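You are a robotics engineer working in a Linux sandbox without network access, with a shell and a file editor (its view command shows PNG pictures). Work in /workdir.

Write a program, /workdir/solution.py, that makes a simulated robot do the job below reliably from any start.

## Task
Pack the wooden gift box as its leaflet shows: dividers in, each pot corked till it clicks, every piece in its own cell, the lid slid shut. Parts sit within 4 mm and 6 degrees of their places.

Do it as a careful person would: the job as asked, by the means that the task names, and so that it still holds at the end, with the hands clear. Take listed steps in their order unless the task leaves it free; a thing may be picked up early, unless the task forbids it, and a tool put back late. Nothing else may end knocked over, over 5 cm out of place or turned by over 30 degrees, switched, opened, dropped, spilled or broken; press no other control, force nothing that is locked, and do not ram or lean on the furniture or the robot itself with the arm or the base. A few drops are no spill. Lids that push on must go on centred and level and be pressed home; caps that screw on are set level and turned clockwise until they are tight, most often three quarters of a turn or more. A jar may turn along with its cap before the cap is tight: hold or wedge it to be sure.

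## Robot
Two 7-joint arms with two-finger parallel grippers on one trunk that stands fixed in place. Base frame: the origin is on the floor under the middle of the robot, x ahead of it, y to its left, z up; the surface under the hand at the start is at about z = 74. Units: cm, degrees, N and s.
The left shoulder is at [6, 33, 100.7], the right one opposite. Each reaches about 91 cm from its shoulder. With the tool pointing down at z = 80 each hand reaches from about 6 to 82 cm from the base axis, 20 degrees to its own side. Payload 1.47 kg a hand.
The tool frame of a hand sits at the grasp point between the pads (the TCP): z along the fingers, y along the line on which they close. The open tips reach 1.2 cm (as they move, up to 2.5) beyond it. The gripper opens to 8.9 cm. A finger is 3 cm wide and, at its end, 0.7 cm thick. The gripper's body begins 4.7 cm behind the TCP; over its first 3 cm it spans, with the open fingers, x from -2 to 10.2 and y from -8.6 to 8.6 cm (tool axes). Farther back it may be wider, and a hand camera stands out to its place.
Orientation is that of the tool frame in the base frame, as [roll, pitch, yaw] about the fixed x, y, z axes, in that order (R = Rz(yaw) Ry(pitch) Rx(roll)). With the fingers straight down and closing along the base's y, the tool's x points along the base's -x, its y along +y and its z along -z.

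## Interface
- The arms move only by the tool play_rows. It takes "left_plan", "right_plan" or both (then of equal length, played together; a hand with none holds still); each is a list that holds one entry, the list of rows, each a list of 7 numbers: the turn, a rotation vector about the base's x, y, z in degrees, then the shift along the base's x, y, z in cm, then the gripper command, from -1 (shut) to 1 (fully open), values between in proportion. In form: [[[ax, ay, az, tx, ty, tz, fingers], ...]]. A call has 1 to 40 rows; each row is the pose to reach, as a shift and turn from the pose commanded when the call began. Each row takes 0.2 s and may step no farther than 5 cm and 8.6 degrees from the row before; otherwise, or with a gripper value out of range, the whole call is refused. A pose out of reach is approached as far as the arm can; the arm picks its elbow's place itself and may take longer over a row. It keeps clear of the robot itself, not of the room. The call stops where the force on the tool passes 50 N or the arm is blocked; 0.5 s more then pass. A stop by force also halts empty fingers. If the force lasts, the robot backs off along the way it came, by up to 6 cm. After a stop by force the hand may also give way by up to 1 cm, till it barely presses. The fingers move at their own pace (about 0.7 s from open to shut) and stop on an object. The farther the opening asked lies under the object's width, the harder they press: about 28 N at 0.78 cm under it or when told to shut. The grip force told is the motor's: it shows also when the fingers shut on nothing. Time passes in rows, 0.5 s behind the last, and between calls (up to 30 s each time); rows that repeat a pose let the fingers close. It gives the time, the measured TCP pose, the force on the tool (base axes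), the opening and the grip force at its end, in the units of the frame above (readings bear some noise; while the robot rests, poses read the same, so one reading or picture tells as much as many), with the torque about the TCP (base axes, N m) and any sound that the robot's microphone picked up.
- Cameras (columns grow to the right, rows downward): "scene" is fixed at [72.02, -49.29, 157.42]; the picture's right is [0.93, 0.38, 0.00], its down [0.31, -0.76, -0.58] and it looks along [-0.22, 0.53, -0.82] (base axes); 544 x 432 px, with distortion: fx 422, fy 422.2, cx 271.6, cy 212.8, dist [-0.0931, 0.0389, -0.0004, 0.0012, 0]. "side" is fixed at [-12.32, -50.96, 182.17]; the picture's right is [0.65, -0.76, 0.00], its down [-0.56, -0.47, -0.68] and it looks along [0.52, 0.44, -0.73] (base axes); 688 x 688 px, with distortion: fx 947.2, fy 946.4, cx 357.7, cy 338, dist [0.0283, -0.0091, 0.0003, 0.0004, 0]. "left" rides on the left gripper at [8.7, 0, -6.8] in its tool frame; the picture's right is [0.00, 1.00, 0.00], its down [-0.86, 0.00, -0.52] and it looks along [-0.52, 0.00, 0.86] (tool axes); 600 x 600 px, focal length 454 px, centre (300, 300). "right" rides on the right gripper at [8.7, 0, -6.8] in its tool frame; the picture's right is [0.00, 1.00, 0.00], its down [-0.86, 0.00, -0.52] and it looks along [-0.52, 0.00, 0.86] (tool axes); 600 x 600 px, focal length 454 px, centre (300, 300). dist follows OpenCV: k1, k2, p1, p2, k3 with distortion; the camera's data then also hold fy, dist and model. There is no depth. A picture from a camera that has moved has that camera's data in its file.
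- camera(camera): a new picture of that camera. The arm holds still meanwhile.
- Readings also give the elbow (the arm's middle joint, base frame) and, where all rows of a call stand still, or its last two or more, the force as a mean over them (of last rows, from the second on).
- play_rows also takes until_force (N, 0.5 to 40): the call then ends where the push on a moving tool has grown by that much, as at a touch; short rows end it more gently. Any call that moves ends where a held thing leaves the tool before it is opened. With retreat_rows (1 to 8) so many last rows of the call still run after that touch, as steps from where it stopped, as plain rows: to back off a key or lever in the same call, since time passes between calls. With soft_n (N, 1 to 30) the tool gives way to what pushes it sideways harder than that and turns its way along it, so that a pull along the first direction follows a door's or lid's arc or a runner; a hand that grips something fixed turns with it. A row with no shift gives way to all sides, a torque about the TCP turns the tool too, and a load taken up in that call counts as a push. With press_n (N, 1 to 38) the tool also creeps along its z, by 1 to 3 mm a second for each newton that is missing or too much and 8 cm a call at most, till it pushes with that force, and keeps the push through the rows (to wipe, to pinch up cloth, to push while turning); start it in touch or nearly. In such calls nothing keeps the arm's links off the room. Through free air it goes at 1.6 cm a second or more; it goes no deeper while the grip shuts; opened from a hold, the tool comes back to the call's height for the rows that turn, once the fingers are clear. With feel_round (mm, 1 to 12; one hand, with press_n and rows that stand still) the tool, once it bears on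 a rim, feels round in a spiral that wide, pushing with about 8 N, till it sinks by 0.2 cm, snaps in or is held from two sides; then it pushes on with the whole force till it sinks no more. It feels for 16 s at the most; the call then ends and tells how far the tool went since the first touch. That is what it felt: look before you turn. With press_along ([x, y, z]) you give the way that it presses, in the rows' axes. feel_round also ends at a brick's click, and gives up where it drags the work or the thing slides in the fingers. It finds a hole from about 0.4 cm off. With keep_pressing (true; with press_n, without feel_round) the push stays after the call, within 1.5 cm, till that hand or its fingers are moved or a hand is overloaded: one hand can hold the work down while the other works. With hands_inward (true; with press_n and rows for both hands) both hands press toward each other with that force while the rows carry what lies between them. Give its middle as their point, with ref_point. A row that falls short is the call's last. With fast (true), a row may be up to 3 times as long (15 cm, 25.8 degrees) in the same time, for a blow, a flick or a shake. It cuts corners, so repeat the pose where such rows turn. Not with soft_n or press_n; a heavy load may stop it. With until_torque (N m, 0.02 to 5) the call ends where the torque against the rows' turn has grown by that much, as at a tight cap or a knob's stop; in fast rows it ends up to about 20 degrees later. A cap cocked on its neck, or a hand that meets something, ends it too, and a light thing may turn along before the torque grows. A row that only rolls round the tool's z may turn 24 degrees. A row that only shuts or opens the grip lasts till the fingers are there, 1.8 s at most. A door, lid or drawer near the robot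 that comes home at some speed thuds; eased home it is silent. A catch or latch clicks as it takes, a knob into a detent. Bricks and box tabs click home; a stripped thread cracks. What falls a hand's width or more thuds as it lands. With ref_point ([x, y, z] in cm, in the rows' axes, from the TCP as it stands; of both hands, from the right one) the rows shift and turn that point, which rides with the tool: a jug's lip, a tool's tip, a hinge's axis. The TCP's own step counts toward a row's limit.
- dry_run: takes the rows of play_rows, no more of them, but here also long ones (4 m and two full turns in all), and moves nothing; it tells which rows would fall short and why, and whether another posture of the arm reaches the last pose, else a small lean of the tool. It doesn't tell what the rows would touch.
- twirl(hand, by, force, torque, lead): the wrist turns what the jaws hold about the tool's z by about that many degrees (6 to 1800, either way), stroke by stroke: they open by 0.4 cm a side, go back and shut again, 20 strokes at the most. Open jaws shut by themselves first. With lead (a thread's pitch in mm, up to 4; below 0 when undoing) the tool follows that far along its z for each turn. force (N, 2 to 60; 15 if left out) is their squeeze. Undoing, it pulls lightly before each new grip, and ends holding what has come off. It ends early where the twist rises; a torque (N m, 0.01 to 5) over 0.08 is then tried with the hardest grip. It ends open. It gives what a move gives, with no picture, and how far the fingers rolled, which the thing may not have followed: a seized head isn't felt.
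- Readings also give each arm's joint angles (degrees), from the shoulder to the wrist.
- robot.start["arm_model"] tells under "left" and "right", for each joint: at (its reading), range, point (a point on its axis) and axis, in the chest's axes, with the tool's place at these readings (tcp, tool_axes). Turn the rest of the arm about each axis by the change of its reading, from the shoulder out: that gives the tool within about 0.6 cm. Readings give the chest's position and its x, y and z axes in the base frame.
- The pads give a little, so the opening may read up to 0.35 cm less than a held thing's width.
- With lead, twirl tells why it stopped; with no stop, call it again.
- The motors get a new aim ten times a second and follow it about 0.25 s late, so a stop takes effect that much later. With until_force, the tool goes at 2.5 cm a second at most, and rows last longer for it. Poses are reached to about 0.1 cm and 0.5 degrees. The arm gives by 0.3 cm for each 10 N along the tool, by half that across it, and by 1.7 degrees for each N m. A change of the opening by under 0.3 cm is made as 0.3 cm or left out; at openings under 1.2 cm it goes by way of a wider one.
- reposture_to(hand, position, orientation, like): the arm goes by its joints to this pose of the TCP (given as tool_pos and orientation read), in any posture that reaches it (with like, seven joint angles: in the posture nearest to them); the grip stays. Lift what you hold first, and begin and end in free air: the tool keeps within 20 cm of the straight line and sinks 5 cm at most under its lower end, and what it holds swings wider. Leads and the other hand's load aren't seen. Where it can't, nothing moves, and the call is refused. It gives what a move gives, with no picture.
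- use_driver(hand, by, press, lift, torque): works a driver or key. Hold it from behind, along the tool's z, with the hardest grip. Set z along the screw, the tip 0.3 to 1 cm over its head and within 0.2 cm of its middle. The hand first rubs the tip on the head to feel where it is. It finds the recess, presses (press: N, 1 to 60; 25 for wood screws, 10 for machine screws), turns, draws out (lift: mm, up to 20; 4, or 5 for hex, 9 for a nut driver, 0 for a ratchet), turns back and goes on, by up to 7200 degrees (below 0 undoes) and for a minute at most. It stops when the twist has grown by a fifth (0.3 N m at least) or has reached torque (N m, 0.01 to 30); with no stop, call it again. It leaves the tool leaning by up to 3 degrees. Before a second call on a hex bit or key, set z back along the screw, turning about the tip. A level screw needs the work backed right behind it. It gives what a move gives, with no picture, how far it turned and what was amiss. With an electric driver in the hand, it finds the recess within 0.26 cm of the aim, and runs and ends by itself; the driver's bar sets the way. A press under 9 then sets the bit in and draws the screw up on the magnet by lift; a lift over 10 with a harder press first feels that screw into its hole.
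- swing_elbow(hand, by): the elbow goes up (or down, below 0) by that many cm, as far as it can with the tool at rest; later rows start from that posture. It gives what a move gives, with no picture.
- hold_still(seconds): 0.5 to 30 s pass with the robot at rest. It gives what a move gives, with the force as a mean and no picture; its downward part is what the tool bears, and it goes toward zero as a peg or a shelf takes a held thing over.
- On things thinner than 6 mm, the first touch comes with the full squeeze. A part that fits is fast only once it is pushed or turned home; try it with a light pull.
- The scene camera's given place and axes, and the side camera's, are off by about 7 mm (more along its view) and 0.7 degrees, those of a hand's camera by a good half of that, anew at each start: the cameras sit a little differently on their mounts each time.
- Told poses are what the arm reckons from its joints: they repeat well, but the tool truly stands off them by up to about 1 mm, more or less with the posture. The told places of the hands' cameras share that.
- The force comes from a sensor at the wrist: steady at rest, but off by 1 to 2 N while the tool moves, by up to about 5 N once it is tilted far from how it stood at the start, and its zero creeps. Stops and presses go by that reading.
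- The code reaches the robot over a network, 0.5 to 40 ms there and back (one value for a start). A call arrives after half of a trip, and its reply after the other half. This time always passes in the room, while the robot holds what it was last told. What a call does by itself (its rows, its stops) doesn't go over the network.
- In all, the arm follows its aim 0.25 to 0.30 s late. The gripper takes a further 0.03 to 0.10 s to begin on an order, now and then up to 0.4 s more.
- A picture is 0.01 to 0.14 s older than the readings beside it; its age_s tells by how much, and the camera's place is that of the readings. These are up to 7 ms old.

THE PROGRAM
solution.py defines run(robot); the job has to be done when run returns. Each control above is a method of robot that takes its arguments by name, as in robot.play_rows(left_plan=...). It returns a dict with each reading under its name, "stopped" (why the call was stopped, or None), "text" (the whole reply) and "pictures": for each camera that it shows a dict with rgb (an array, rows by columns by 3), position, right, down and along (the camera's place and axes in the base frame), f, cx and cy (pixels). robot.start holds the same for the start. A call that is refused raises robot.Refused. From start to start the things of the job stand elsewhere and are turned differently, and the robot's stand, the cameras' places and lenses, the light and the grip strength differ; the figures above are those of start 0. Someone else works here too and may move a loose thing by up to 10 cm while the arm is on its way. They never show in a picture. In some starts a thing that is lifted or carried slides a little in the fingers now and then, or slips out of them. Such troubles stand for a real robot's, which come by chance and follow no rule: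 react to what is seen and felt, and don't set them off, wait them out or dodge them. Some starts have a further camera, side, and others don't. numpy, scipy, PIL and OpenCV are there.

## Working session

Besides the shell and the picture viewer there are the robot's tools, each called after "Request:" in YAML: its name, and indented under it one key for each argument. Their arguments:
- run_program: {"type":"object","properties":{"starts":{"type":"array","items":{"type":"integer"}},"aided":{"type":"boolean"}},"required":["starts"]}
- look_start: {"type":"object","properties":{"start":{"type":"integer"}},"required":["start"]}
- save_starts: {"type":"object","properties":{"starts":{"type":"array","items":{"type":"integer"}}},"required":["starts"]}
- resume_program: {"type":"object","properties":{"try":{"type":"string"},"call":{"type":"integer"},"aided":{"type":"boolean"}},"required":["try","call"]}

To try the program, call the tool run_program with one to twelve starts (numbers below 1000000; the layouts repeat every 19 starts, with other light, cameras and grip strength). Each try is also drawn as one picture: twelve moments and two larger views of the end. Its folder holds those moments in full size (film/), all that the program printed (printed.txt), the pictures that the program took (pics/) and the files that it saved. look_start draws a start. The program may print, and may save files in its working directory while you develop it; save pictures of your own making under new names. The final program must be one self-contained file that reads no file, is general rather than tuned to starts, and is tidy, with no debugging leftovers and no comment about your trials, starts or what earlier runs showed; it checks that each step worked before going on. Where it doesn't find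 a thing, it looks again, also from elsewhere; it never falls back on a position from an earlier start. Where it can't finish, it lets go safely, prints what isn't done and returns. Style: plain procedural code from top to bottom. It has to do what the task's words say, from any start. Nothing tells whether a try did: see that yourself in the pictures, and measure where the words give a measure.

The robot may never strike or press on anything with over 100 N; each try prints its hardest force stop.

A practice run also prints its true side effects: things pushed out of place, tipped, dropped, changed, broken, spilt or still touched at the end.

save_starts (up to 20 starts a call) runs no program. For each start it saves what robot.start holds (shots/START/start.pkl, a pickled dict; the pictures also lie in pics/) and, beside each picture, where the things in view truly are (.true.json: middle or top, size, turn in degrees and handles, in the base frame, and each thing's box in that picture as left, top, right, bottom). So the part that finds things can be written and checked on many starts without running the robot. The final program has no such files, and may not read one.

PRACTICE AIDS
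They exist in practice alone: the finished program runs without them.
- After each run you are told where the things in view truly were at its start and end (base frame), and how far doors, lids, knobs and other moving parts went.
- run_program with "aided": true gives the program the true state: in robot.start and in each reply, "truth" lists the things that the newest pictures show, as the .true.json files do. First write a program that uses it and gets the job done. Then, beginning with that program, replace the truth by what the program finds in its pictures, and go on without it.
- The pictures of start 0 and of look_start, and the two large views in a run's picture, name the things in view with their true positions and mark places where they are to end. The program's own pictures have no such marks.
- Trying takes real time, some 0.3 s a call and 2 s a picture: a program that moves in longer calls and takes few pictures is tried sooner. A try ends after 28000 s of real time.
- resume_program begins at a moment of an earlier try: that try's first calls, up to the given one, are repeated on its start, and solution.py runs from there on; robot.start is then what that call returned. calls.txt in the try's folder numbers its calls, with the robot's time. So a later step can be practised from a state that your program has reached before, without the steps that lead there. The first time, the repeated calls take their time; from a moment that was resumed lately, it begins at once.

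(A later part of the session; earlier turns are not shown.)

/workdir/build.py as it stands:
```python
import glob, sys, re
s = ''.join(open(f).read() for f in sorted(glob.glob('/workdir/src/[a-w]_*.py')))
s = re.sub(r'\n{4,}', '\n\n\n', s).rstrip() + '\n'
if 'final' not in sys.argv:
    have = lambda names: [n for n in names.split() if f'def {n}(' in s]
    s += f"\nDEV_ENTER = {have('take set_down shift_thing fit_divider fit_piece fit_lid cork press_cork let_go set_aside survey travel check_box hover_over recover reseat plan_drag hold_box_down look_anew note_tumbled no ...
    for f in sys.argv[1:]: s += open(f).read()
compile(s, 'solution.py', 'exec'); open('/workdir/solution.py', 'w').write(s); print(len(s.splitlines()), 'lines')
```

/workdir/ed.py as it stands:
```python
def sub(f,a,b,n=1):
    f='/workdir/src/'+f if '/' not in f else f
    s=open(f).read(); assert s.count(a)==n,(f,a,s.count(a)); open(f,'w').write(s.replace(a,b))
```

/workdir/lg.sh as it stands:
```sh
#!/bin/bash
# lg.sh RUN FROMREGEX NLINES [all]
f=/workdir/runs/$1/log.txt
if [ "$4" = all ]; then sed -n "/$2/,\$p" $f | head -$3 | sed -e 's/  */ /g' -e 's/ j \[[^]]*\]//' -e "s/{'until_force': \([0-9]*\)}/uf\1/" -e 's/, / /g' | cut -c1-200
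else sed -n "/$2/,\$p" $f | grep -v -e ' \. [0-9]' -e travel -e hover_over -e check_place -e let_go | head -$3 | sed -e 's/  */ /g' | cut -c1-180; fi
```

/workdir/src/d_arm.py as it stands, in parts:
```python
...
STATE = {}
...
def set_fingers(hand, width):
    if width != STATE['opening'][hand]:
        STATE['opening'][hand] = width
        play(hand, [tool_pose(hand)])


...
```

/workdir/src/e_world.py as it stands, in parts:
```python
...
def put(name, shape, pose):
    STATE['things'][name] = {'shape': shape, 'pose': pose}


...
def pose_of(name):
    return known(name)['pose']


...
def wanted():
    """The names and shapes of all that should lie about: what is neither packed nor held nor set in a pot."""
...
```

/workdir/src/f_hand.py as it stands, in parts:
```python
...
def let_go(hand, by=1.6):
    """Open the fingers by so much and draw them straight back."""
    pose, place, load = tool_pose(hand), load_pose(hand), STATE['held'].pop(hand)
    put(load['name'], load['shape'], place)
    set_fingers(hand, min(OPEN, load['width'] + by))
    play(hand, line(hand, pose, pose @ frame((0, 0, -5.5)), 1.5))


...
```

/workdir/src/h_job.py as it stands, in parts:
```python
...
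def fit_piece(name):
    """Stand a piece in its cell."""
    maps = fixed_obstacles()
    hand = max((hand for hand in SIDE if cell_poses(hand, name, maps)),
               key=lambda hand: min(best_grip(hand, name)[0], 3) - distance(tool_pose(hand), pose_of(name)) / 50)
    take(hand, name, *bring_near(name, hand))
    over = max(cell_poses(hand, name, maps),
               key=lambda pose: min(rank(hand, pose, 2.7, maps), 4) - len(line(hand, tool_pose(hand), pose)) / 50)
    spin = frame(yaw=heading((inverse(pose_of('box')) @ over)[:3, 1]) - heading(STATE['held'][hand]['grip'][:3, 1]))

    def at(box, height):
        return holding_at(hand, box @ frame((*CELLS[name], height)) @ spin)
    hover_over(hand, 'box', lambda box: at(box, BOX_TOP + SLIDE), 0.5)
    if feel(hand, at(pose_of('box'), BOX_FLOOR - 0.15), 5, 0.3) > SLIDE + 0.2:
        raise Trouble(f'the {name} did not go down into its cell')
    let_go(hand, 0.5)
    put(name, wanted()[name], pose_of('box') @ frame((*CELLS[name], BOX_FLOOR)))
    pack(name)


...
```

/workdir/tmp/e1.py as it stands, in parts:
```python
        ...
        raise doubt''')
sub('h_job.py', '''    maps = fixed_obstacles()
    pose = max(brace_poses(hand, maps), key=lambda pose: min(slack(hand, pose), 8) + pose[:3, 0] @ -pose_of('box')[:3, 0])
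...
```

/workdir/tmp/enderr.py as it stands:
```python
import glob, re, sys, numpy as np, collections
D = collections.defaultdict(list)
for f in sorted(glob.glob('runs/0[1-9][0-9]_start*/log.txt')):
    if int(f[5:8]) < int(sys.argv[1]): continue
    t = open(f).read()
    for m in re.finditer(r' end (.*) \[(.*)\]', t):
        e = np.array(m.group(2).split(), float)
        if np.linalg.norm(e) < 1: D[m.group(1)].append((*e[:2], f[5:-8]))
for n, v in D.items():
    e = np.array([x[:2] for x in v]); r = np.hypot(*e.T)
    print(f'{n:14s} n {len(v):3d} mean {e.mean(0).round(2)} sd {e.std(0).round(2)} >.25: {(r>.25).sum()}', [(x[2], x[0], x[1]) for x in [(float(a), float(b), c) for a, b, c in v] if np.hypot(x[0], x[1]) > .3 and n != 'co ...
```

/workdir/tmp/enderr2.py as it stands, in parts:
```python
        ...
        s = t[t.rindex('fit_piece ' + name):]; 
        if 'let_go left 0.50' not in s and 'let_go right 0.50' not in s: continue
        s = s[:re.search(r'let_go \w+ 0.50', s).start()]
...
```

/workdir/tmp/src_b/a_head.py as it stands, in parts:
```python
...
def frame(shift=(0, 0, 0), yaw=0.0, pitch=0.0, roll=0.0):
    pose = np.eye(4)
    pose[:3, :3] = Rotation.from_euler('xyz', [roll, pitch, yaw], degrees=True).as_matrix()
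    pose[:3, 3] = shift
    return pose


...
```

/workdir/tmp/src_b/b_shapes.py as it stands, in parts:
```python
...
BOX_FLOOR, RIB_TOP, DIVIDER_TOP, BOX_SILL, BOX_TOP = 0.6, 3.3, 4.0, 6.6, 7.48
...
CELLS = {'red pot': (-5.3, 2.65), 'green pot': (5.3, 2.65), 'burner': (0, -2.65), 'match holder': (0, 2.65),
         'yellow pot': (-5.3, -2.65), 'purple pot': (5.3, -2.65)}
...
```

```bash
cd /workdir && python3 - <<'E'
exec(open('/workdir/ed.py').read())
sub('h_job.py', '''    """Stand a piece in its cell."""
''', '''    """Stand a piece in its cell. Once it has settled there, the fingers close on it again to centre it."""
''')
sub('h_job.py', """    let_go(hand, 0.5)
    put(name, wanted()[name], pose_of('box') @ frame((*CELLS[name], BOX_FLOOR)))
""", """    for by in (0.5, -0.25):
        set_fingers(hand, STATE['held'][hand]['width'] + by)
    let_go(hand, 0.5)
    put(name, wanted()[name], pose_of('box') @ frame((*CELLS[name], BOX_FLOOR)))
""")
E
python3 build.py; rm -rf runs/035_*/pics
```

```text
2136 lines
```

Request:
run_program:
  starts: [372,373,374,375,376,377,378,379,380,381]
  aided: true

```text
start 372: the program ran to its end; ended at 804 s after 442 calls; force stops 0; side effects: none; picture: runs/036_start372/film.png
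truly, at the start (base frame, cm): gift box middle [60.1, 15.0, 77.7], turned -91.0 degrees; long divider middle [66.5, 34.1, 76.1], turned 0.0 degrees; short divider middle [66.5, 30.5, 76.1], turned 0.0 degrees; short divider middle [66.5, 26.9, 76.1], turned 0.0 degrees; red pot middle [44.7, 20.7, 76.2], turned 61.0 degrees; green pot middle [53.0, 28.4, 76.2], turned -81.0 degrees; purple pot middle [50.9, 38.3, 76.2], turned -80.0 degrees; yellow pot middle [74.3, 15.0, 76.2], turned -24.0 degrees; brass burner middle [78.0, 5.8, 76.8], turned 53.0 degrees; match holder middle [60.3, -6.4, 76.8], turned 162.0 degrees; sliding lid middle [76.7, -14.6, 75.0], turned -128.0 degrees; cork middle [63.2, 0.3, 75.0], turned -20.0 degrees; cork middle [48.0, 2.6, 75.0], turned 26.0 degrees; cork middle [67.9, 2.3, 75.0], turned 1.0 degrees; cork middle [54.3, 1.6, 75.0], turned -93.0 degrees; sandal packet middle [53.5, 45.5, 75.1], turned -87.0 degrees
truly, at the end (base frame, cm): gift box middle [60.6, 14.7, 77.7], turned -92.0 degrees; long divider middle [60.5, 14.7, 76.3], turned -92.0 degrees; short divider middle [60.6, 17.3, 76.3], turned -2.0 degrees; short divider middle [60.5, 12.1, 76.3], turned -1.0 degrees; red pot middle [63.3, 19.8, 76.8], turned 152.0 degrees; purple pot middle [57.8, 9.5, 76.8], turned -134.0 degrees; yellow pot middle [58.1, 19.9, 76.8], turned 65.0 degrees; brass burner middle [58.0, 14.8, 77.4], turned 12.0 degrees; match holder middle [63.3, 14.7, 77.4], turned -109.0 degrees; sliding lid middle [60.5, 14.5, 81.6], turned -92.0 degrees; cork middle [58.1, 19.9, 79.4], turned 98.0 degrees; cork middle [63.3, 19.8, 79.4], turned -174.0 degrees; cork middle [57.8, 9.5, 79.4], turned -150.0 degrees; cork middle [63.1, 9.4, 79.4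], turned 6.0 degrees; filling plate middle [47.0, -57.0, 74.5], turned -90.0 degrees; mailer right front ear middle [46.2, 60.5, 74.1], turned to -0.0 degrees (shut 90.0, open 0.0)
truly, parts that move: mailer right front ear turns from 90 (shut) to 0 (open) degrees: -0 at the start, -0 to -0 on the way, -0 at the end
The box is packed and shut.
VERDICT ok worst 0.19

start 373: the program ran to its end; ended at 721 s after 400 calls; force stops 0; side effects: none; picture: runs/036_start373/film.png
truly, at the start (base frame, cm): gift box middle [66.9, 2.9, 77.7], turned -177.0 degrees; long divider middle [61.5, 29.1, 76.1], turned 0.0 degrees; short divider middle [61.5, 25.5, 76.1], turned 0.0 degrees; short divider middle [61.5, 21.9, 76.1], turned 0.0 degrees; red pot middle [44.8, 4.8, 76.2], turned -176.0 degrees; green pot middle [48.6, 27.7, 76.2], turned 46.0 degrees; purple pot middle [51.6, 17.4, 76.2], turned -55.0 degrees; yellow pot middle [40.1, 32.5, 76.2], turned 163.0 degrees; brass burner middle [47.3, -11.2, 76.8], turned 116.0 degrees; match holder middle [42.0, -25.7, 76.8], turned 110.0 degrees; sliding lid middle [61.0, -19.7, 75.0], turned -101.0 degrees; cork middle [36.8, 4.7, 75.0], turned -100.0 degrees; cork middle [49.5, -2.8, 75.0], turned -40.0 degrees; cork middle [53.2, 8.4, 75.0], turned -145.0 degrees; cork middle [40.9, -10.5, 75.0], turned -100.0 degrees; sandal packet middle [48.5, 40.5, 75.1], turned -87.0 degrees
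truly, at the end (base frame, cm): gift box middle [62.6, 2.5, 77.7], turned -118.0 degrees; long divider middle [62.6, 2.5, 76.3], turned -118.0 degrees; short divider middle [63.8, 4.8, 76.3], turned -28.0 degrees; short divider middle [61.4, 0.2, 76.3], turned -28.0 degrees; red pot middle [67.2, 5.8, 76.8], turned -112.0 degrees; green pot middle [62.4, -3.4, 76.8], turned 101.0 degrees; purple pot middle [57.8, -0.9, 76.8], turned 7.0 degrees; yellow pot middle [62.7, 8.1, 76.8], turned -148.0 degrees; brass burner middle [60.3, 3.6, 77.4], turned -152.0 degrees; match holder middle [64.9, 1.2, 77.4], turned 142.0 degrees; sliding lid middle [62.4, 2.2, 81.6], turned -118.0 degrees; cork middle [67.2, 5.8, 79.4], turned -116.0 degrees; cork middle [62.4, -3.4, 79.4], turned 105.0 degrees; cork middle [62.7, 8.1, 79.4], turned 54.0 degrees; cork middle [57.8, -0.9, 79.4], turned 42.0 degrees; mould half middle [42.3, -40.0, 76.3], turned -90.0 degrees
truly, parts that move: mailer right front ear turns from 90 (shut) to 0 (open) degrees: -0 at the start, -0 to -0 on the way, -0 at the end
The box is packed and shut.
VERDICT ok worst 0.33

start 374: the program ran to its end; ended at 1000 s after 578 calls; force stops 0; side effects: none; picture: runs/036_start374/film.png
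truly, at the start (base frame, cm): gift box middle [66.6, -5.3, 77.7], turned -102.0 degrees; long divider middle [66.5, 14.1, 76.1], turned 0.0 degrees; short divider middle [66.5, 10.5, 76.1], turned 0.0 degrees; short divider middle [66.5, 6.9, 76.1], turned 0.0 degrees; red pot middle [47.6, 5.4, 76.2], turned -105.0 degrees; green pot middle [45.1, 15.5, 76.2], turned -154.0 degrees; purple pot middle [55.0, -26.7, 76.2], turned -57.0 degrees; yellow pot middle [55.1, -34.9, 76.2], turned -115.0 degrees; brass burner middle [51.5, -6.1, 76.8], turned 65.0 degrees; match holder middle [47.6, -19.5, 76.8], turned -26.0 degrees; sliding lid middle [70.0, -34.9, 75.0], turned 0.0 degrees; cork middle [64.8, -21.9, 75.0], turned -87.0 degrees; cork middle [47.7, -33.9, 75.0], turned -71.0 degrees; cork middle [54.2, -13.7, 75.0], turned -173.0 degrees; cork middle [49.3, -41.3, 75.0], turned -172.0 degrees; sandal packet middle [53.5, 25.5, 75.1], turned -87.0 degrees
truly, at the end (base frame, cm): gift box middle [58.5, -5.5, 77.7], turned -102.0 degrees; short divider middle [59.0, -2.9, 76.3], turned -12.0 degrees; short divider middle [57.9, -8.1, 76.3], turned -12.0 degrees; red pot middle [62.1, -1.1, 76.8], turned -87.0 degrees; green pot middle [60.0, -11.3, 76.8], turned -158.0 degrees; match holder middle [61.0, -6.0, 77.4], turned 22.0 degrees; sliding lid middle [58.4, -5.7, 81.6], turned -102.0 degrees; cork middle [62.1, -1.1, 79.4], turned -39.0 degrees; cork middle [56.9, 0.1, 79.4], turned -175.0 degrees; mould half middle [47.3, -55.0, 76.3], turned -90.0 degrees; mailer front wall middle [46.0, 51.0, 74.1], turned to 0.0 degrees (shut 90.0, open 0.0); mailer right front ear middle [46.2, 40.5, 74.1], turned to -0.0 degrees (shut 90.0, open 0.0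); mailer left front ear middle [46.2, 61.5, 74.1], turned to -0.0 degrees (shut 90.0, open 0.0); mould half middle [53.8, -55.0, 76.3], turned -90.0 degrees; mailer middle [53.5, 51.0, 74.1], turned -90.0 degrees; mailer right outer wall middle [53.5, 40.0, 74.1], turned to -0.0 degrees (shut 90.0, open 0.0)
truly, parts that move: mailer right front ear turns from 90 (shut) to 0 (open) degrees: -0 at the start, -0 to -0 on the way, -0 at the end; mailer front wall turns from 90 (shut) to 0 (open) degrees: 0 at the start, 0 to 0 on the way, 0 at the end; mailer left front ear turns from 90 (shut) to 0 (open) degrees: -0 at the start, -0 to -0 on the way, -0 at the end; mailer right outer wall turns from 90 (shut) to 0 (open) degrees: -0 at the start, -0 to -0 on the way, -0 at the end
Looking again: the yellow pot slipped out of the fingers.
Looking again: the lid slipped out of the fingers.
The box is packed and shut.
VERDICT ok worst 0.25

start 375: the program ran to its end; ended at 923 s after 500 calls; force stops 0; side effects: none; picture: runs/036_start375/film.png
truly, at the start (base frame, cm): gift box middle [64.5, 9.3, 77.7], turned -63.0 degrees; long divider middle [61.5, 29.1, 76.1], turned 0.0 degrees; short divider middle [61.5, 25.5, 76.1], turned 0.0 degrees; short divider middle [61.5, 21.9, 76.1], turned 0.0 degrees; red pot middle [48.4, 18.5, 76.2], turned -120.0 degrees; green pot middle [42.3, 29.4, 76.2], turned -119.0 degrees; purple pot middle [50.4, 0.1, 76.2], turned 116.0 degrees; yellow pot middle [42.3, -7.6, 76.2], turned -14.0 degrees; brass burner middle [39.8, -24.3, 76.8], turned 19.0 degrees; match holder middle [52.0, -18.7, 76.8], turned -20.0 degrees; sliding lid middle [67.0, -20.4, 75.0], turned -68.0 degrees; cork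 middle [53.9, -10.4, 75.0], turned -81.0 degrees; cork middle [51.8, -27.6, 75.0], turned -82.0 degrees; cork middle [46.5, -26.6, 75.0], turned 136.0 degrees; cork middle [49.9, 8.4, 75.0], turned 142.0 degrees; mould half middle [42.3, -40.0, 76.3], turned -90.0 degrees
truly, at the end (base frame, cm): gift box middle [62.0, 8.4, 77.7], turned -75.0 degrees; long divider middle [62.0, 8.4, 76.3], turned 105.0 degrees; short divider middle [61.3, 11.0, 76.3], turned 15.0 degrees; short divider middle [62.7, 5.9, 76.3], turned 15.0 degrees; red pot middle [63.2, 14.0, 76.8], turned 166.0 degrees; green pot middle [65.9, 4.0, 76.8], turned 172.0 degrees; purple pot middle [60.8, 2.6, 76.8], turned 40.0 degrees; yellow pot middle [58.1, 12.8, 76.8], turned -58.0 degrees; brass burner middle [59.5, 7.8, 77.4], turned 95.0 degrees; match holder middle [64.6, 9.2, 77.4], turned -64.0 degrees; sliding lid middle [62.0, 8.2, 81.6], turned -75.0 degrees; cork middle [65.9, 4.0, 79.4], turned -121.0 degrees; cork middle [60.8, 2.6, 79.4], turned -119.0 degrees; cork middle [58.1, 12.8, 79.4], turned 60.0 degrees; cork middle [63.2, 14.0, 79.4], turned 130.0 degrees; mould half middle [42.3, -40.0, 76.3], turned -90.0 degrees
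truly, parts that move: mailer right inner wall turns from 90 (shut) to 0 (open) degrees: 0 at the start, 0 to 0 on the way, 0 at the end
Looking again: the long divider slipped out of the fingers.
The box is packed and shut.
VERDICT ok worst 0.21

start 376: the program ran to its end; ended at 720 s after 391 calls; force stops 0; side effects: none; picture: runs/036_start376/film.png
truly, at the start (base frame, cm): gift box middle [63.4, 2.1, 77.7], turned -98.0 degrees; long divider middle [61.5, 24.1, 76.1], turned 0.0 degrees; short divider middle [61.5, 20.5, 76.1], turned 0.0 degrees; short divider middle [61.5, 16.9, 76.1], turned 0.0 degrees; red pot middle [43.6, 8.4, 76.2], turned 60.0 degrees; green pot middle [40.3, 16.2, 76.2], turned -154.0 degrees; purple pot middle [47.4, 17.4, 76.2], turned 97.0 degrees; yellow pot middle [51.8, 9.8, 76.2], turned -75.0 degrees; brass burner middle [45.8, -28.9, 76.8], turned 21.0 degrees; match holder middle [44.3, -13.4, 76.8], turned -60.0 degrees; sliding lid middle [66.2, -25.9, 75.0], turned 40.0 degrees; cork middle [40.7, -1.3, 75.0], turned 94.0 degrees; cork middle [39.5, -23.2, 75.0], turned 19.0 degrees; cork middle [51.6, 1.8, 75.0], turned 154.0 degrees; cork middle [49.5, -6.0, 75.0], turned 141.0 degrees; mould half middle [42.3, -45.0, 76.3], turned -90.0 degrees
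truly, at the end (base frame, cm): gift box middle [63.9, 2.8, 77.7], turned -97.0 degrees; long divider middle [63.9, 2.8, 76.3], turned -97.0 degrees; short divider middle [64.3, 5.4, 76.3], turned -7.0 degrees; short divider middle [63.6, 0.2, 76.3], turned -7.0 degrees; red pot middle [67.2, 7.5, 76.8], turned 142.0 degrees; green pot middle [65.9, -2.8, 76.8], turned -153.0 degrees; purple pot middle [60.7, -2.2, 76.8], turned 180.0 degrees; yellow pot middle [61.9, 8.3, 76.8], turned 9.0 degrees; brass burner middle [61.4, 3.0, 77.4], turned 84.0 degrees; match holder middle [66.4, 2.4, 77.4], turned -117.0 degrees; sliding lid middle [63.8, 2.6, 81.6], turned -97.0 degrees; cork middle [67.2, 7.5, 79.4], turned -154.0 degrees; cork middle [60.7, -2.2, 79.4], turned 102.0 degrees; cork middle [65.9, -2.8, 79.4], turned -15.0 degrees; cork middle [61.9, 8.3, 79.4], turned -35.0 degrees; mould half middle [42.3, -45.0, 76.3], turned -90.0 degrees
truly, parts that move: mailer right front ear turns from 90 (shut) to 0 (open) degrees: -0 at the start, -0 to -0 on the way, -0 at the end
The box is packed and shut.
VERDICT ok worst 0.24

start 377: the program ran to its end; ended at 800 s after 436 calls; force stops 0; side effects: none; picture: runs/036_start377/film.png
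truly, at the start (base frame, cm): gift box middle [65.0, 4.4, 77.7], turned -126.0 degrees; long divider middle [66.5, 24.1, 76.1], turned 0.0 degrees; short divider middle [66.5, 20.5, 76.1], turned 0.0 degrees; short divider middle [66.5, 16.9, 76.1], turned 0.0 degrees; red pot middle [49.6, 14.1, 76.2], turned -107.0 degrees; green pot middle [53.3, 26.4, 76.2], turned -62.0 degrees; purple pot middle [43.3, 29.7, 76.2], turned -130.0 degrees; yellow pot middle [50.1, 0.1, 76.2], turned 47.0 degrees; brass burner middle [52.4, -11.3, 76.8], turned -80.0 degrees; match holder middle [52.0, -22.7, 76.8], turned -11.0 degrees; sliding lid middle [70.6, -26.6, 75.0], turned 149.0 degrees; cork middle [51.2, -34.6, 75.0], turned 19.0 degrees; cork middle [41.6, -8.4, 75.0], turned -169.0 degrees; cork middle [49.3, 7.1, 75.0], turned -141.0 degrees; cork middle [45.0, -15.2, 75.0], turned -160.0 degrees; mould half middle [47.3, -45.0, 76.3], turned -90.0 degrees
truly, at the end (base frame, cm): gift box middle [60.6, 0.5, 77.7], turned -126.0 degrees; long divider middle [60.6, 0.5, 76.3], turned -126.0 degrees; short divider middle [62.2, 2.6, 76.3], turned -36.0 degrees; red pot middle [65.7, 3.0, 76.8], turned -84.0 degrees; yellow pot middle [61.5, 6.4, 76.8], turned 100.0 degrees; brass burner middle [58.5, 1.9, 77.4], turned 4.0 degrees; match holder middle [62.8, -1.0, 77.4], turned 13.0 degrees; sliding lid middle [60.4, 0.3, 81.6], turned -126.0 degrees; cork middle [59.6, -5.3, 79.4], turned -170.0 degrees; cork middle [65.7, 3.0, 79.4], turned 45.0 degrees; cork middle [61.5, 6.4, 79.4], turned -140.0 degrees; mould half middle [47.3, -45.0, 76.3], turned -90.0 degrees; mailer right front ear middle [46.2, 50.5, 74.1], turned to -0.0 degrees (shut 90.0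, open 0.0); mailer front wall middle [46.0, 61.0, 74.1], turned to 0.0 degrees (shut 90.0, open 0.0); mould half middle [53.8, -45.0, 76.3], turned -90.0 degrees; mailer right outer wall middle [53.5, 50.0, 74.1], turned to -0.0 degrees (shut 90.0, open 0.0)
truly, parts that move: mailer right front ear turns from 90 (shut) to 0 (open) degrees: -0 at the start, -0 to -0 on the way, -0 at the end; mailer front wall turns from 90 (shut) to 0 (open) degrees: 0 at the start, 0 to 0 on the way, 0 at the end; mailer right outer wall turns from 90 (shut) to 0 (open) degrees: -0 at the start, -0 to -0 on the way, -0 at the end
The box is packed and shut.
VERDICT ok worst 0.28

start 378: the program ran to its end; ended at 725 s after 398 calls; force stops 0; side effects: none; picture: runs/036_start378/film.png
truly, at the start (base frame, cm): gift box middle [55.5, 13.3, 77.7], turned 82.0 degrees; long divider middle [56.5, 34.1, 76.1], turned 0.0 degrees; short divider middle [56.5, 30.5, 76.1], turned 0.0 degrees; short divider middle [56.5, 26.9, 76.1], turned 0.0 degrees; red pot middle [44.1, 33.5, 76.2], turned -107.0 degrees; green pot middle [67.2, 24.8, 76.2], turned -88.0 degrees; purple pot middle [34.5, 28.5, 76.2], turned -92.0 degrees; yellow pot middle [42.4, 17.3, 76.2], turned 0.0 degrees; brass burner middle [42.9, -24.4, 76.8], turned -163.0 degrees; match holder middle [35.0, -6.1, 76.8], turned 113.0 degrees; sliding lid middle [57.9, -10.1, 75.0], turned -121.0 degrees; cork middle [39.2, 4.7, 75.0], turned 80.0 degrees; cork middle [43.1, -15.5, 75.0], turned 63.0 degrees; cork middle [33.2, 8.4, 75.0], turned 20.0 degrees; cork middle [44.7, -0.5, 75.0], turned -51.0 degrees; sandal packet middle [43.5, 45.5, 75.1], turned -87.0 degrees
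truly, at the end (base frame, cm): gift box middle [55.4, 12.7, 77.7], turned 82.0 degrees; long divider middle [55.4, 12.7, 76.3], turned 82.0 degrees; short divider middle [55.1, 10.1, 76.3], turned -8.0 degrees; short divider middle [55.8, 15.3, 76.3], turned -8.0 degrees; red pot middle [52.1, 8.0, 76.8], turned -48.0 degrees; green pot middle [53.6, 18.2, 76.8], turned -88.0 degrees; purple pot middle [58.6, 17.6, 76.8], turned -22.0 degrees; yellow pot middle [57.3, 7.2, 76.8], turned 84.0 degrees; brass burner middle [58.2, 12.3, 77.4], turned -51.0 degrees; match holder middle [52.9, 13.0, 77.4], turned -125.0 degrees; sliding lid middle [55.4, 12.9, 81.6], turned 82.0 degrees; cork middle [57.3, 7.2, 79.4], turned -167.0 degrees; cork middle [58.6, 17.6, 79.4], turned -177.0 degrees; cork middle [52.1, 8.0, 79.4], turned 19.0 degrees; cork middle [53.6, 18.2, 79.4], turned 58.0 degrees; filling plate middle [37.0, -57.0, 74.5], turned -90.0 degrees
The box is packed and shut.
VERDICT ok worst 0.19

start 379: the program ran to its end; ended at 776 s after 433 calls; force stops 0; side effects: none; picture: runs/036_start379/film.png
truly, at the start (base frame, cm): gift box middle [61.4, 17.5, 77.7], turned 2.0 degrees; long divider middle [61.5, 34.1, 76.1], turned 0.0 degrees; short divider middle [61.5, 30.5, 76.1], turned 0.0 degrees; short divider middle [61.5, 26.9, 76.1], turned 0.0 degrees; red pot middle [54.9, 5.5, 76.2], turned 51.0 degrees; green pot middle [48.3, 32.1, 76.2], turned 50.0 degrees; purple pot middle [44.4, 21.8, 76.2], turned -165.0 degrees; yellow pot middle [47.2, 11.1, 76.2], turned 55.0 degrees; brass burner middle [49.3, -5.7, 76.8], turned 7.0 degrees; match holder middle [71.0, 3.8, 76.8], turned -78.0 degrees; sliding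 lid middle [62.7, -15.8, 75.0], turned 10.0 degrees; cork middle [47.3, -22.6, 75.0], turned 24.0 degrees; cork middle [62.2, 4.0, 75.0], turned -111.0 degrees; cork middle [41.1, -20.8, 75.0], turned -56.0 degrees; cork middle [43.1, -4.0, 75.0], turned -35.0 degrees; sandal packet middle [48.5, 45.5, 75.1], turned -87.0 degrees
truly, at the end (base frame, cm): gift box middle [59.9, 12.0, 77.7], turned 62.0 degrees; long divider middle [60.0, 12.0, 76.3], turned 62.0 degrees; short divider middle [58.7, 9.7, 76.3], turned 152.0 degrees; short divider middle [61.2, 14.3, 76.3], turned 152.0 degrees; red pot middle [55.3, 8.8, 76.8], turned 116.0 degrees; green pot middle [60.1, 17.9, 76.8], turned 103.0 degrees; purple pot middle [64.7, 15.4, 76.8], turned -101.0 degrees; yellow pot middle [60.0, 6.2, 76.8], turned 55.0 degrees; brass burner middle [62.4, 10.7, 77.4], turned 99.0 degrees; match holder middle [57.7, 13.1, 77.4], turned -16.0 degrees; sliding lid middle [60.0, 12.2, 81.6], turned 62.0 degrees; cork middle [64.7, 15.4, 79.4], turned 137.0 degrees; cork middle [55.3, 8.8, 79.4], turned -74.0 degrees; cork middle [60.0, 6.2, 79.4], turned -36.0 degrees; cork middle [60.1, 17.9, 79.4], turned -61.0 degrees; filling plate middle [42.0, -57.0, 74.5], turned -90.0 degrees
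truly, parts that move: mailer right front ear turns from 90 (shut) to 0 (open) degrees: -0 at the start, -0 to -0 on the way, -0 at the end
The box is packed and shut.
VERDICT ok worst 0.33

start 380: the program ran to its end; ended at 695 s after 398 calls; force stops 0; side effects: none; picture: runs/036_start380/film.png
truly, at the start (base frame, cm): gift box middle [65.6, 8.0, 77.7], turned -81.0 degrees; long divider middle [61.5, 34.1, 76.1], turned 0.0 degrees; short divider middle [61.5, 30.5, 76.1], turned 0.0 degrees; short divider middle [61.5, 26.9, 76.1], turned 0.0 degrees; red pot middle [41.0, 29.0, 76.2], turned -111.0 degrees; green pot middle [40.1, 39.1, 76.2], turned 76.0 degrees; purple pot middle [48.8, 5.8, 76.2], turned -20.0 degrees; yellow pot middle [71.2, 23.2, 76.2], turned -39.0 degrees; brass burner middle [47.3, 19.6, 76.8], turned 104.0 degrees; match holder middle [49.2, -9.2, 76.8], turned -80.0 degrees; sliding lid middle [64.7, -15.7, 75.0], turned -63.0 degrees; cork middle [36.3, 10.9, 75.0], turned 9.0 degrees; cork middle [52.6, -3.3, 75.0], turned -170.0 degrees; cork middle [47.7, -15.2, 75.0], turned 53.0 degrees; cork middle [37.2, -3.3, 75.0], turned 59.0 degrees; sandal packet middle [48.5, 45.5, 75.1], turned -87.0 degrees
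truly, at the end (base frame, cm): gift box middle [62.1, 8.5, 77.7], turned -81.0 degrees; long divider middle [62.1, 8.5, 76.3], turned -81.0 degrees; short divider middle [61.7, 11.1, 76.3], turned 9.0 degrees; short divider middle [62.6, 5.9, 76.3], turned 9.0 degrees; red pot middle [64.0, 13.9, 76.8], turned -23.0 degrees; green pot middle [65.6, 3.7, 76.8], turned 144.0 degrees; purple pot middle [60.4, 3.0, 76.8], turned -102.0 degrees; yellow pot middle [58.8, 13.1, 76.8], turned -133.0 degrees; brass burner middle [59.5, 8.1, 77.4], turned 22.0 degrees; match holder middle [64.8, 9.0, 77.4], turned -130.0 degrees; sliding lid middle [62.1, 8.3, 81.6], turned -81.0 degrees; cork middle [64.0, 13.9, 79.4], turned 108.0 degrees; cork middle [58.8, 13.1, 79.4], turned 146.0 degrees; cork middle [60.4, 3.0, 79.4], turned 1.0 degrees; cork middle [65.6, 3.7, 79.4], turned 96.0 degrees; filling plate middle [42.0, -57.0, 74.5], turned -90.0 degrees
truly, parts that move: mailer right front ear turns from 90 (shut) to 0 (open) degrees: -0 at the start, -0 to -0 on the way, -0 at the end
The box is packed and shut.
VERDICT ok worst 0.27

start 381: the program ran to its end; ended at 822 s after 455 calls; force stops 0; side effects: none; picture: runs/036_start381/film.png
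truly, at the start (base frame, cm): gift box middle [61.1, 7.9, 77.7], turned 29.0 degrees; long divider middle [56.5, 29.1, 76.1], turned 0.0 degrees; short divider middle [56.5, 25.5, 76.1], turned 0.0 degrees; short divider middle [56.5, 21.9, 76.1], turned 0.0 degrees; red pot middle [40.6, 5.8, 76.2], turned -132.0 degrees; green pot middle [42.5, 26.6, 76.2], turned 169.0 degrees; purple pot middle [43.5, 16.2, 76.2], turned -122.0 degrees; yellow pot middle [45.0, -2.9, 76.2], turned -174.0 degrees; brass burner middle [50.1, -29.3, 76.8], turned -87.0 degrees; match holder middle [41.5, -11.8, 76.8], turned -5.0 degrees; sliding lid middle [56.5, -15.3, 75.0], turned -90.0 degrees; cork middle [68.3, -5.6, 75.0], turned 169.0 degrees; cork middle [33.7, 2.3, 75.0], turned 146.0 degrees; cork middle [44.7, -20.5, 75.0], turned 86.0 degrees; cork middle [34.3, -19.3, 75.0], turned -36.0 degrees; sandal packet middle [43.5, 40.5, 75.1], turned -87.0 degrees
truly, at the end (base frame, cm): gift box middle [60.0, 8.0, 77.7], turned 65.0 degrees; long divider middle [60.0, 8.0, 76.3], turned 65.0 degrees; short divider middle [58.9, 5.6, 76.3], turned -25.0 degrees; short divider middle [61.1, 10.4, 76.3], turned -25.0 degrees; red pot middle [55.3, 4.5, 76.8], turned -64.0 degrees; green pot middle [59.9, 13.9, 76.8], turned -135.0 degrees; purple pot middle [64.6, 11.6, 76.8], turned -60.0 degrees; yellow pot middle [60.2, 2.1, 76.8], turned -80.0 degrees; brass burner middle [62.6, 6.9, 77.4], turned -42.0 degrees; match holder middle [57.7, 9.1, 77.4], turned 95.0 degrees; sliding lid middle [60.1, 8.2, 81.6], turned 65.0 degrees; cork middle [60.2, 2.1, 79.4], turned 3.0 degrees; cork middle [55.3, 4.5, 79.4], turned 124.0 degrees; cork middle [59.9, 13.9, 79.4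], turned -178.0 degrees; cork middle [64.6, 11.6, 79.4], turned 22.0 degrees; mould half middle [37.3, -40.0, 76.3], turned -90.0 degrees
truly, parts that move: mailer right front ear turns from 90 (shut) to 0 (open) degrees: -0 at the start, -0 to -0 on the way, -0 at the end
Looking again: the cork 3 is not where it was.
The box is packed and shut.
VERDICT ok worst 0.20
```

```bash
cd /workdir; python3 tmp/enderr.py 36; python3 tmp/enderr2.py 36; ./lg.sh 036_start379 "fit_piece yellow pot" 40 all | grep -v -e travel -e hover_over -e check_place -e "pic " | sed -n '13,26p' | cut -c1-150
```

```text
long divider   n  10 mean [ 0.01 -0.03] sd [0.02 0.04] >.25: 0 []
short divider  n  20 mean [-0.   -0.01] sd [0.03 0.05] >.25: 0 []
sliding lid    n  10 mean [ 0.03 -0.03] sd [0.05 0.03] >.25: 0 []
brass burner   n  10 mean [0.03 0.01] sd [0.07 0.12] >.25: 0 []
match holder   n  10 mean [-0.03 -0.04] sd [0.06 0.09] >.25: 0 []
red pot        n  10 mean [ 0.22 -0.02] sd [0.06 0.08] >.25: 5 [('036_start379', 0.31, -0.09)]
cork           n  40 mean [ 0.08 -0.01] sd [0.13 0.08] >.25: 8 []
green pot      n  10 mean [-0.02 -0.02] sd [0.05 0.05] >.25: 0 []
yellow pot     n  10 mean [ 0.14 -0.02] sd [0.1  0.08] >.25: 3 [('036_start373', 0.31, 0.11)]
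purple pot     n  10 mean [-0.04  0.03] sd [0.06 0.1 ] >.25: 0 []
40 sd end [0.13 0.08] held [0.06 0.08] tool [0.04 0.04] box [0.05 0.07] resid [0.13 0.08] [0.12 0.1 ]
036_start373 red pot [ 0.23 -0.14] [ 0.09 -0.09] [ 0.09 -0.01] [-0.05  0.04] 0.7 1 0.95
036_start373 yellow pot [0.31 0.11] [ 0.01 -0.06] [0.07 0.04] [-0.06  0.06] 0.73 0 0.9
036_start374 red pot [ 0.25 -0.04] [0.11 0.04] [0.01 0.04] [-0.08 -0.02] 0.72 0 0.91
036_start377 red pot [0.28 0.01] [0.01 0.09] [-0.04  0.01] [ 0.02 -0.05] 0.72 0 0.91
036_start379 red pot [ 0.31 -0.09] [ 0.   -0.01] [-0.01 -0.05] [0.04 0.05] 0.7 0 0.94
036_start379 yellow pot [ 0.23 -0.16] [-0.01 -0.09] [-0.01 -0.03] [-0.01 -0.04] 0.67 0 0.89
036_start380 red pot [0.26 0.07] [ 0.01 -0.02] [-0.03  0.01] [-0.05 -0.  ] 0.69 1 0.89
036_start380 yellow pot [0.24 0.11] [-0.    0.06] [-0.   -0.02] [-0.07  0.02] 0.72 0 0.87
left/slide [(1.06, 0.05), (1.06, 0.09)]
 577.7 HELD yellow pot [0.09 0.01 0.67] tilt 0 yaw 54.5
 577.7 fit ['box'] ([61.69 16.06 74.00 y2.7 t0.0] 0.92) moved [ 0.13 -0.02 0.02 0. ] err [-0.01 -0.04 0.04] -0.3
 583.1 . 335 play l 24 uf5 [56.52 13.17 83.47 y-267.5 t0.4] w 2.76 F [-0.7 0.1 -1.1] M [-0.03 -0.13 -0.02] 
 585.0 . 336 play l 7 uf5 [56.54 13.13 82.35 y-267.5 t0.4] w 2.76 F [-0.6 0.5 -0.2] M [-0.05 -0.06 -0.02] stopped in row 7 (left hand): the force on t
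 585.0 feel left [56.54 13.16 81.46 y-267.3 t0.1] 5 0.30 -> 0.89
 585.9 . 337 play l 1 [56.53 13.13 82.34 y-267.5 t0.4] w 3.19 F [-0.3 0.3 -0.4] M [-0.05 -0.08 -0.02] 
 587.1 . 338 play l 1 [56.53 13.13 82.35 y-267.5 t0.4] w 2.64 F [-0.4 0.0 -0.4] M [-0.02 -0.1 -0.02] 
 587.1 let_go left 0.50
 588.0 . 339 play l 1 [56.53 13.13 82.35 y-267.5 t0.4] w 3.24 F [-0.4 0.3 -0.6] M [-0.05 -0.09 -0.02] 
 589.4 . 340 play l 4 [56.54 13.13 87.85 y-267.5 t0.4] w 3.24 F [-0.5 0.2 -0.6] M [-0.04 -0.1 -0.02] 
 589.4 fit_piece purple pot
 589.4 take left purple pot [-0.00 -0.00 6.98 y90.0 t0.0] 2.74
 590.5 . 341 play l 1 [56.54 13.14 87.85 y-267.5 t0.4] w 4.75 F [-0.3 0.1 -0.4] M [-0.02 -0.07 -0.02] 
 591.2 . 342 play l 1 [56.51 13.10 90.90 y-267.5 t0.4] w 4.75 F [-0.4 0.2 -0.7] M [-0.03 -0.09 -0.02] 
```

```bash
cd /workdir && python3 - <<'E'
exec(open('/workdir/ed.py').read())
sub('h_job.py', '''    """Stand a piece in its cell. Once it has settled there, the fingers close on it again to centre it."""
''', '''    """Stand a piece in its cell. The fingers open only a little, so that they guide it as it settles."""
''')
sub('h_job.py', """    for by in (0.5, -0.25):
        set_fingers(hand, STATE['held'][hand]['width'] + by)
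    let_go(hand, 0.5)
""", """    let_go(hand, 0.37)
""")
E
sed -i "s/'let_go left 0.50' not in s and 'let_go right 0.50' not in s/not re.search(r'let_go \\\\w+ 0\\\\.[35]', s)/; s/let_go \\\\w+ 0.50/let_go \\\\w+ 0\\\\.[35]/" tmp/enderr2.py; grep -n let_go tmp/enderr2.py
python3 build.py; rm -rf runs/036_*/pics
```

```text
12:        if not re.search(r'let_go \w+ 0\.[35]', s): continue
13:        s = s[:re.search(r'let_go \w+ 0\.[35]', s).start()]
2134 lines
```

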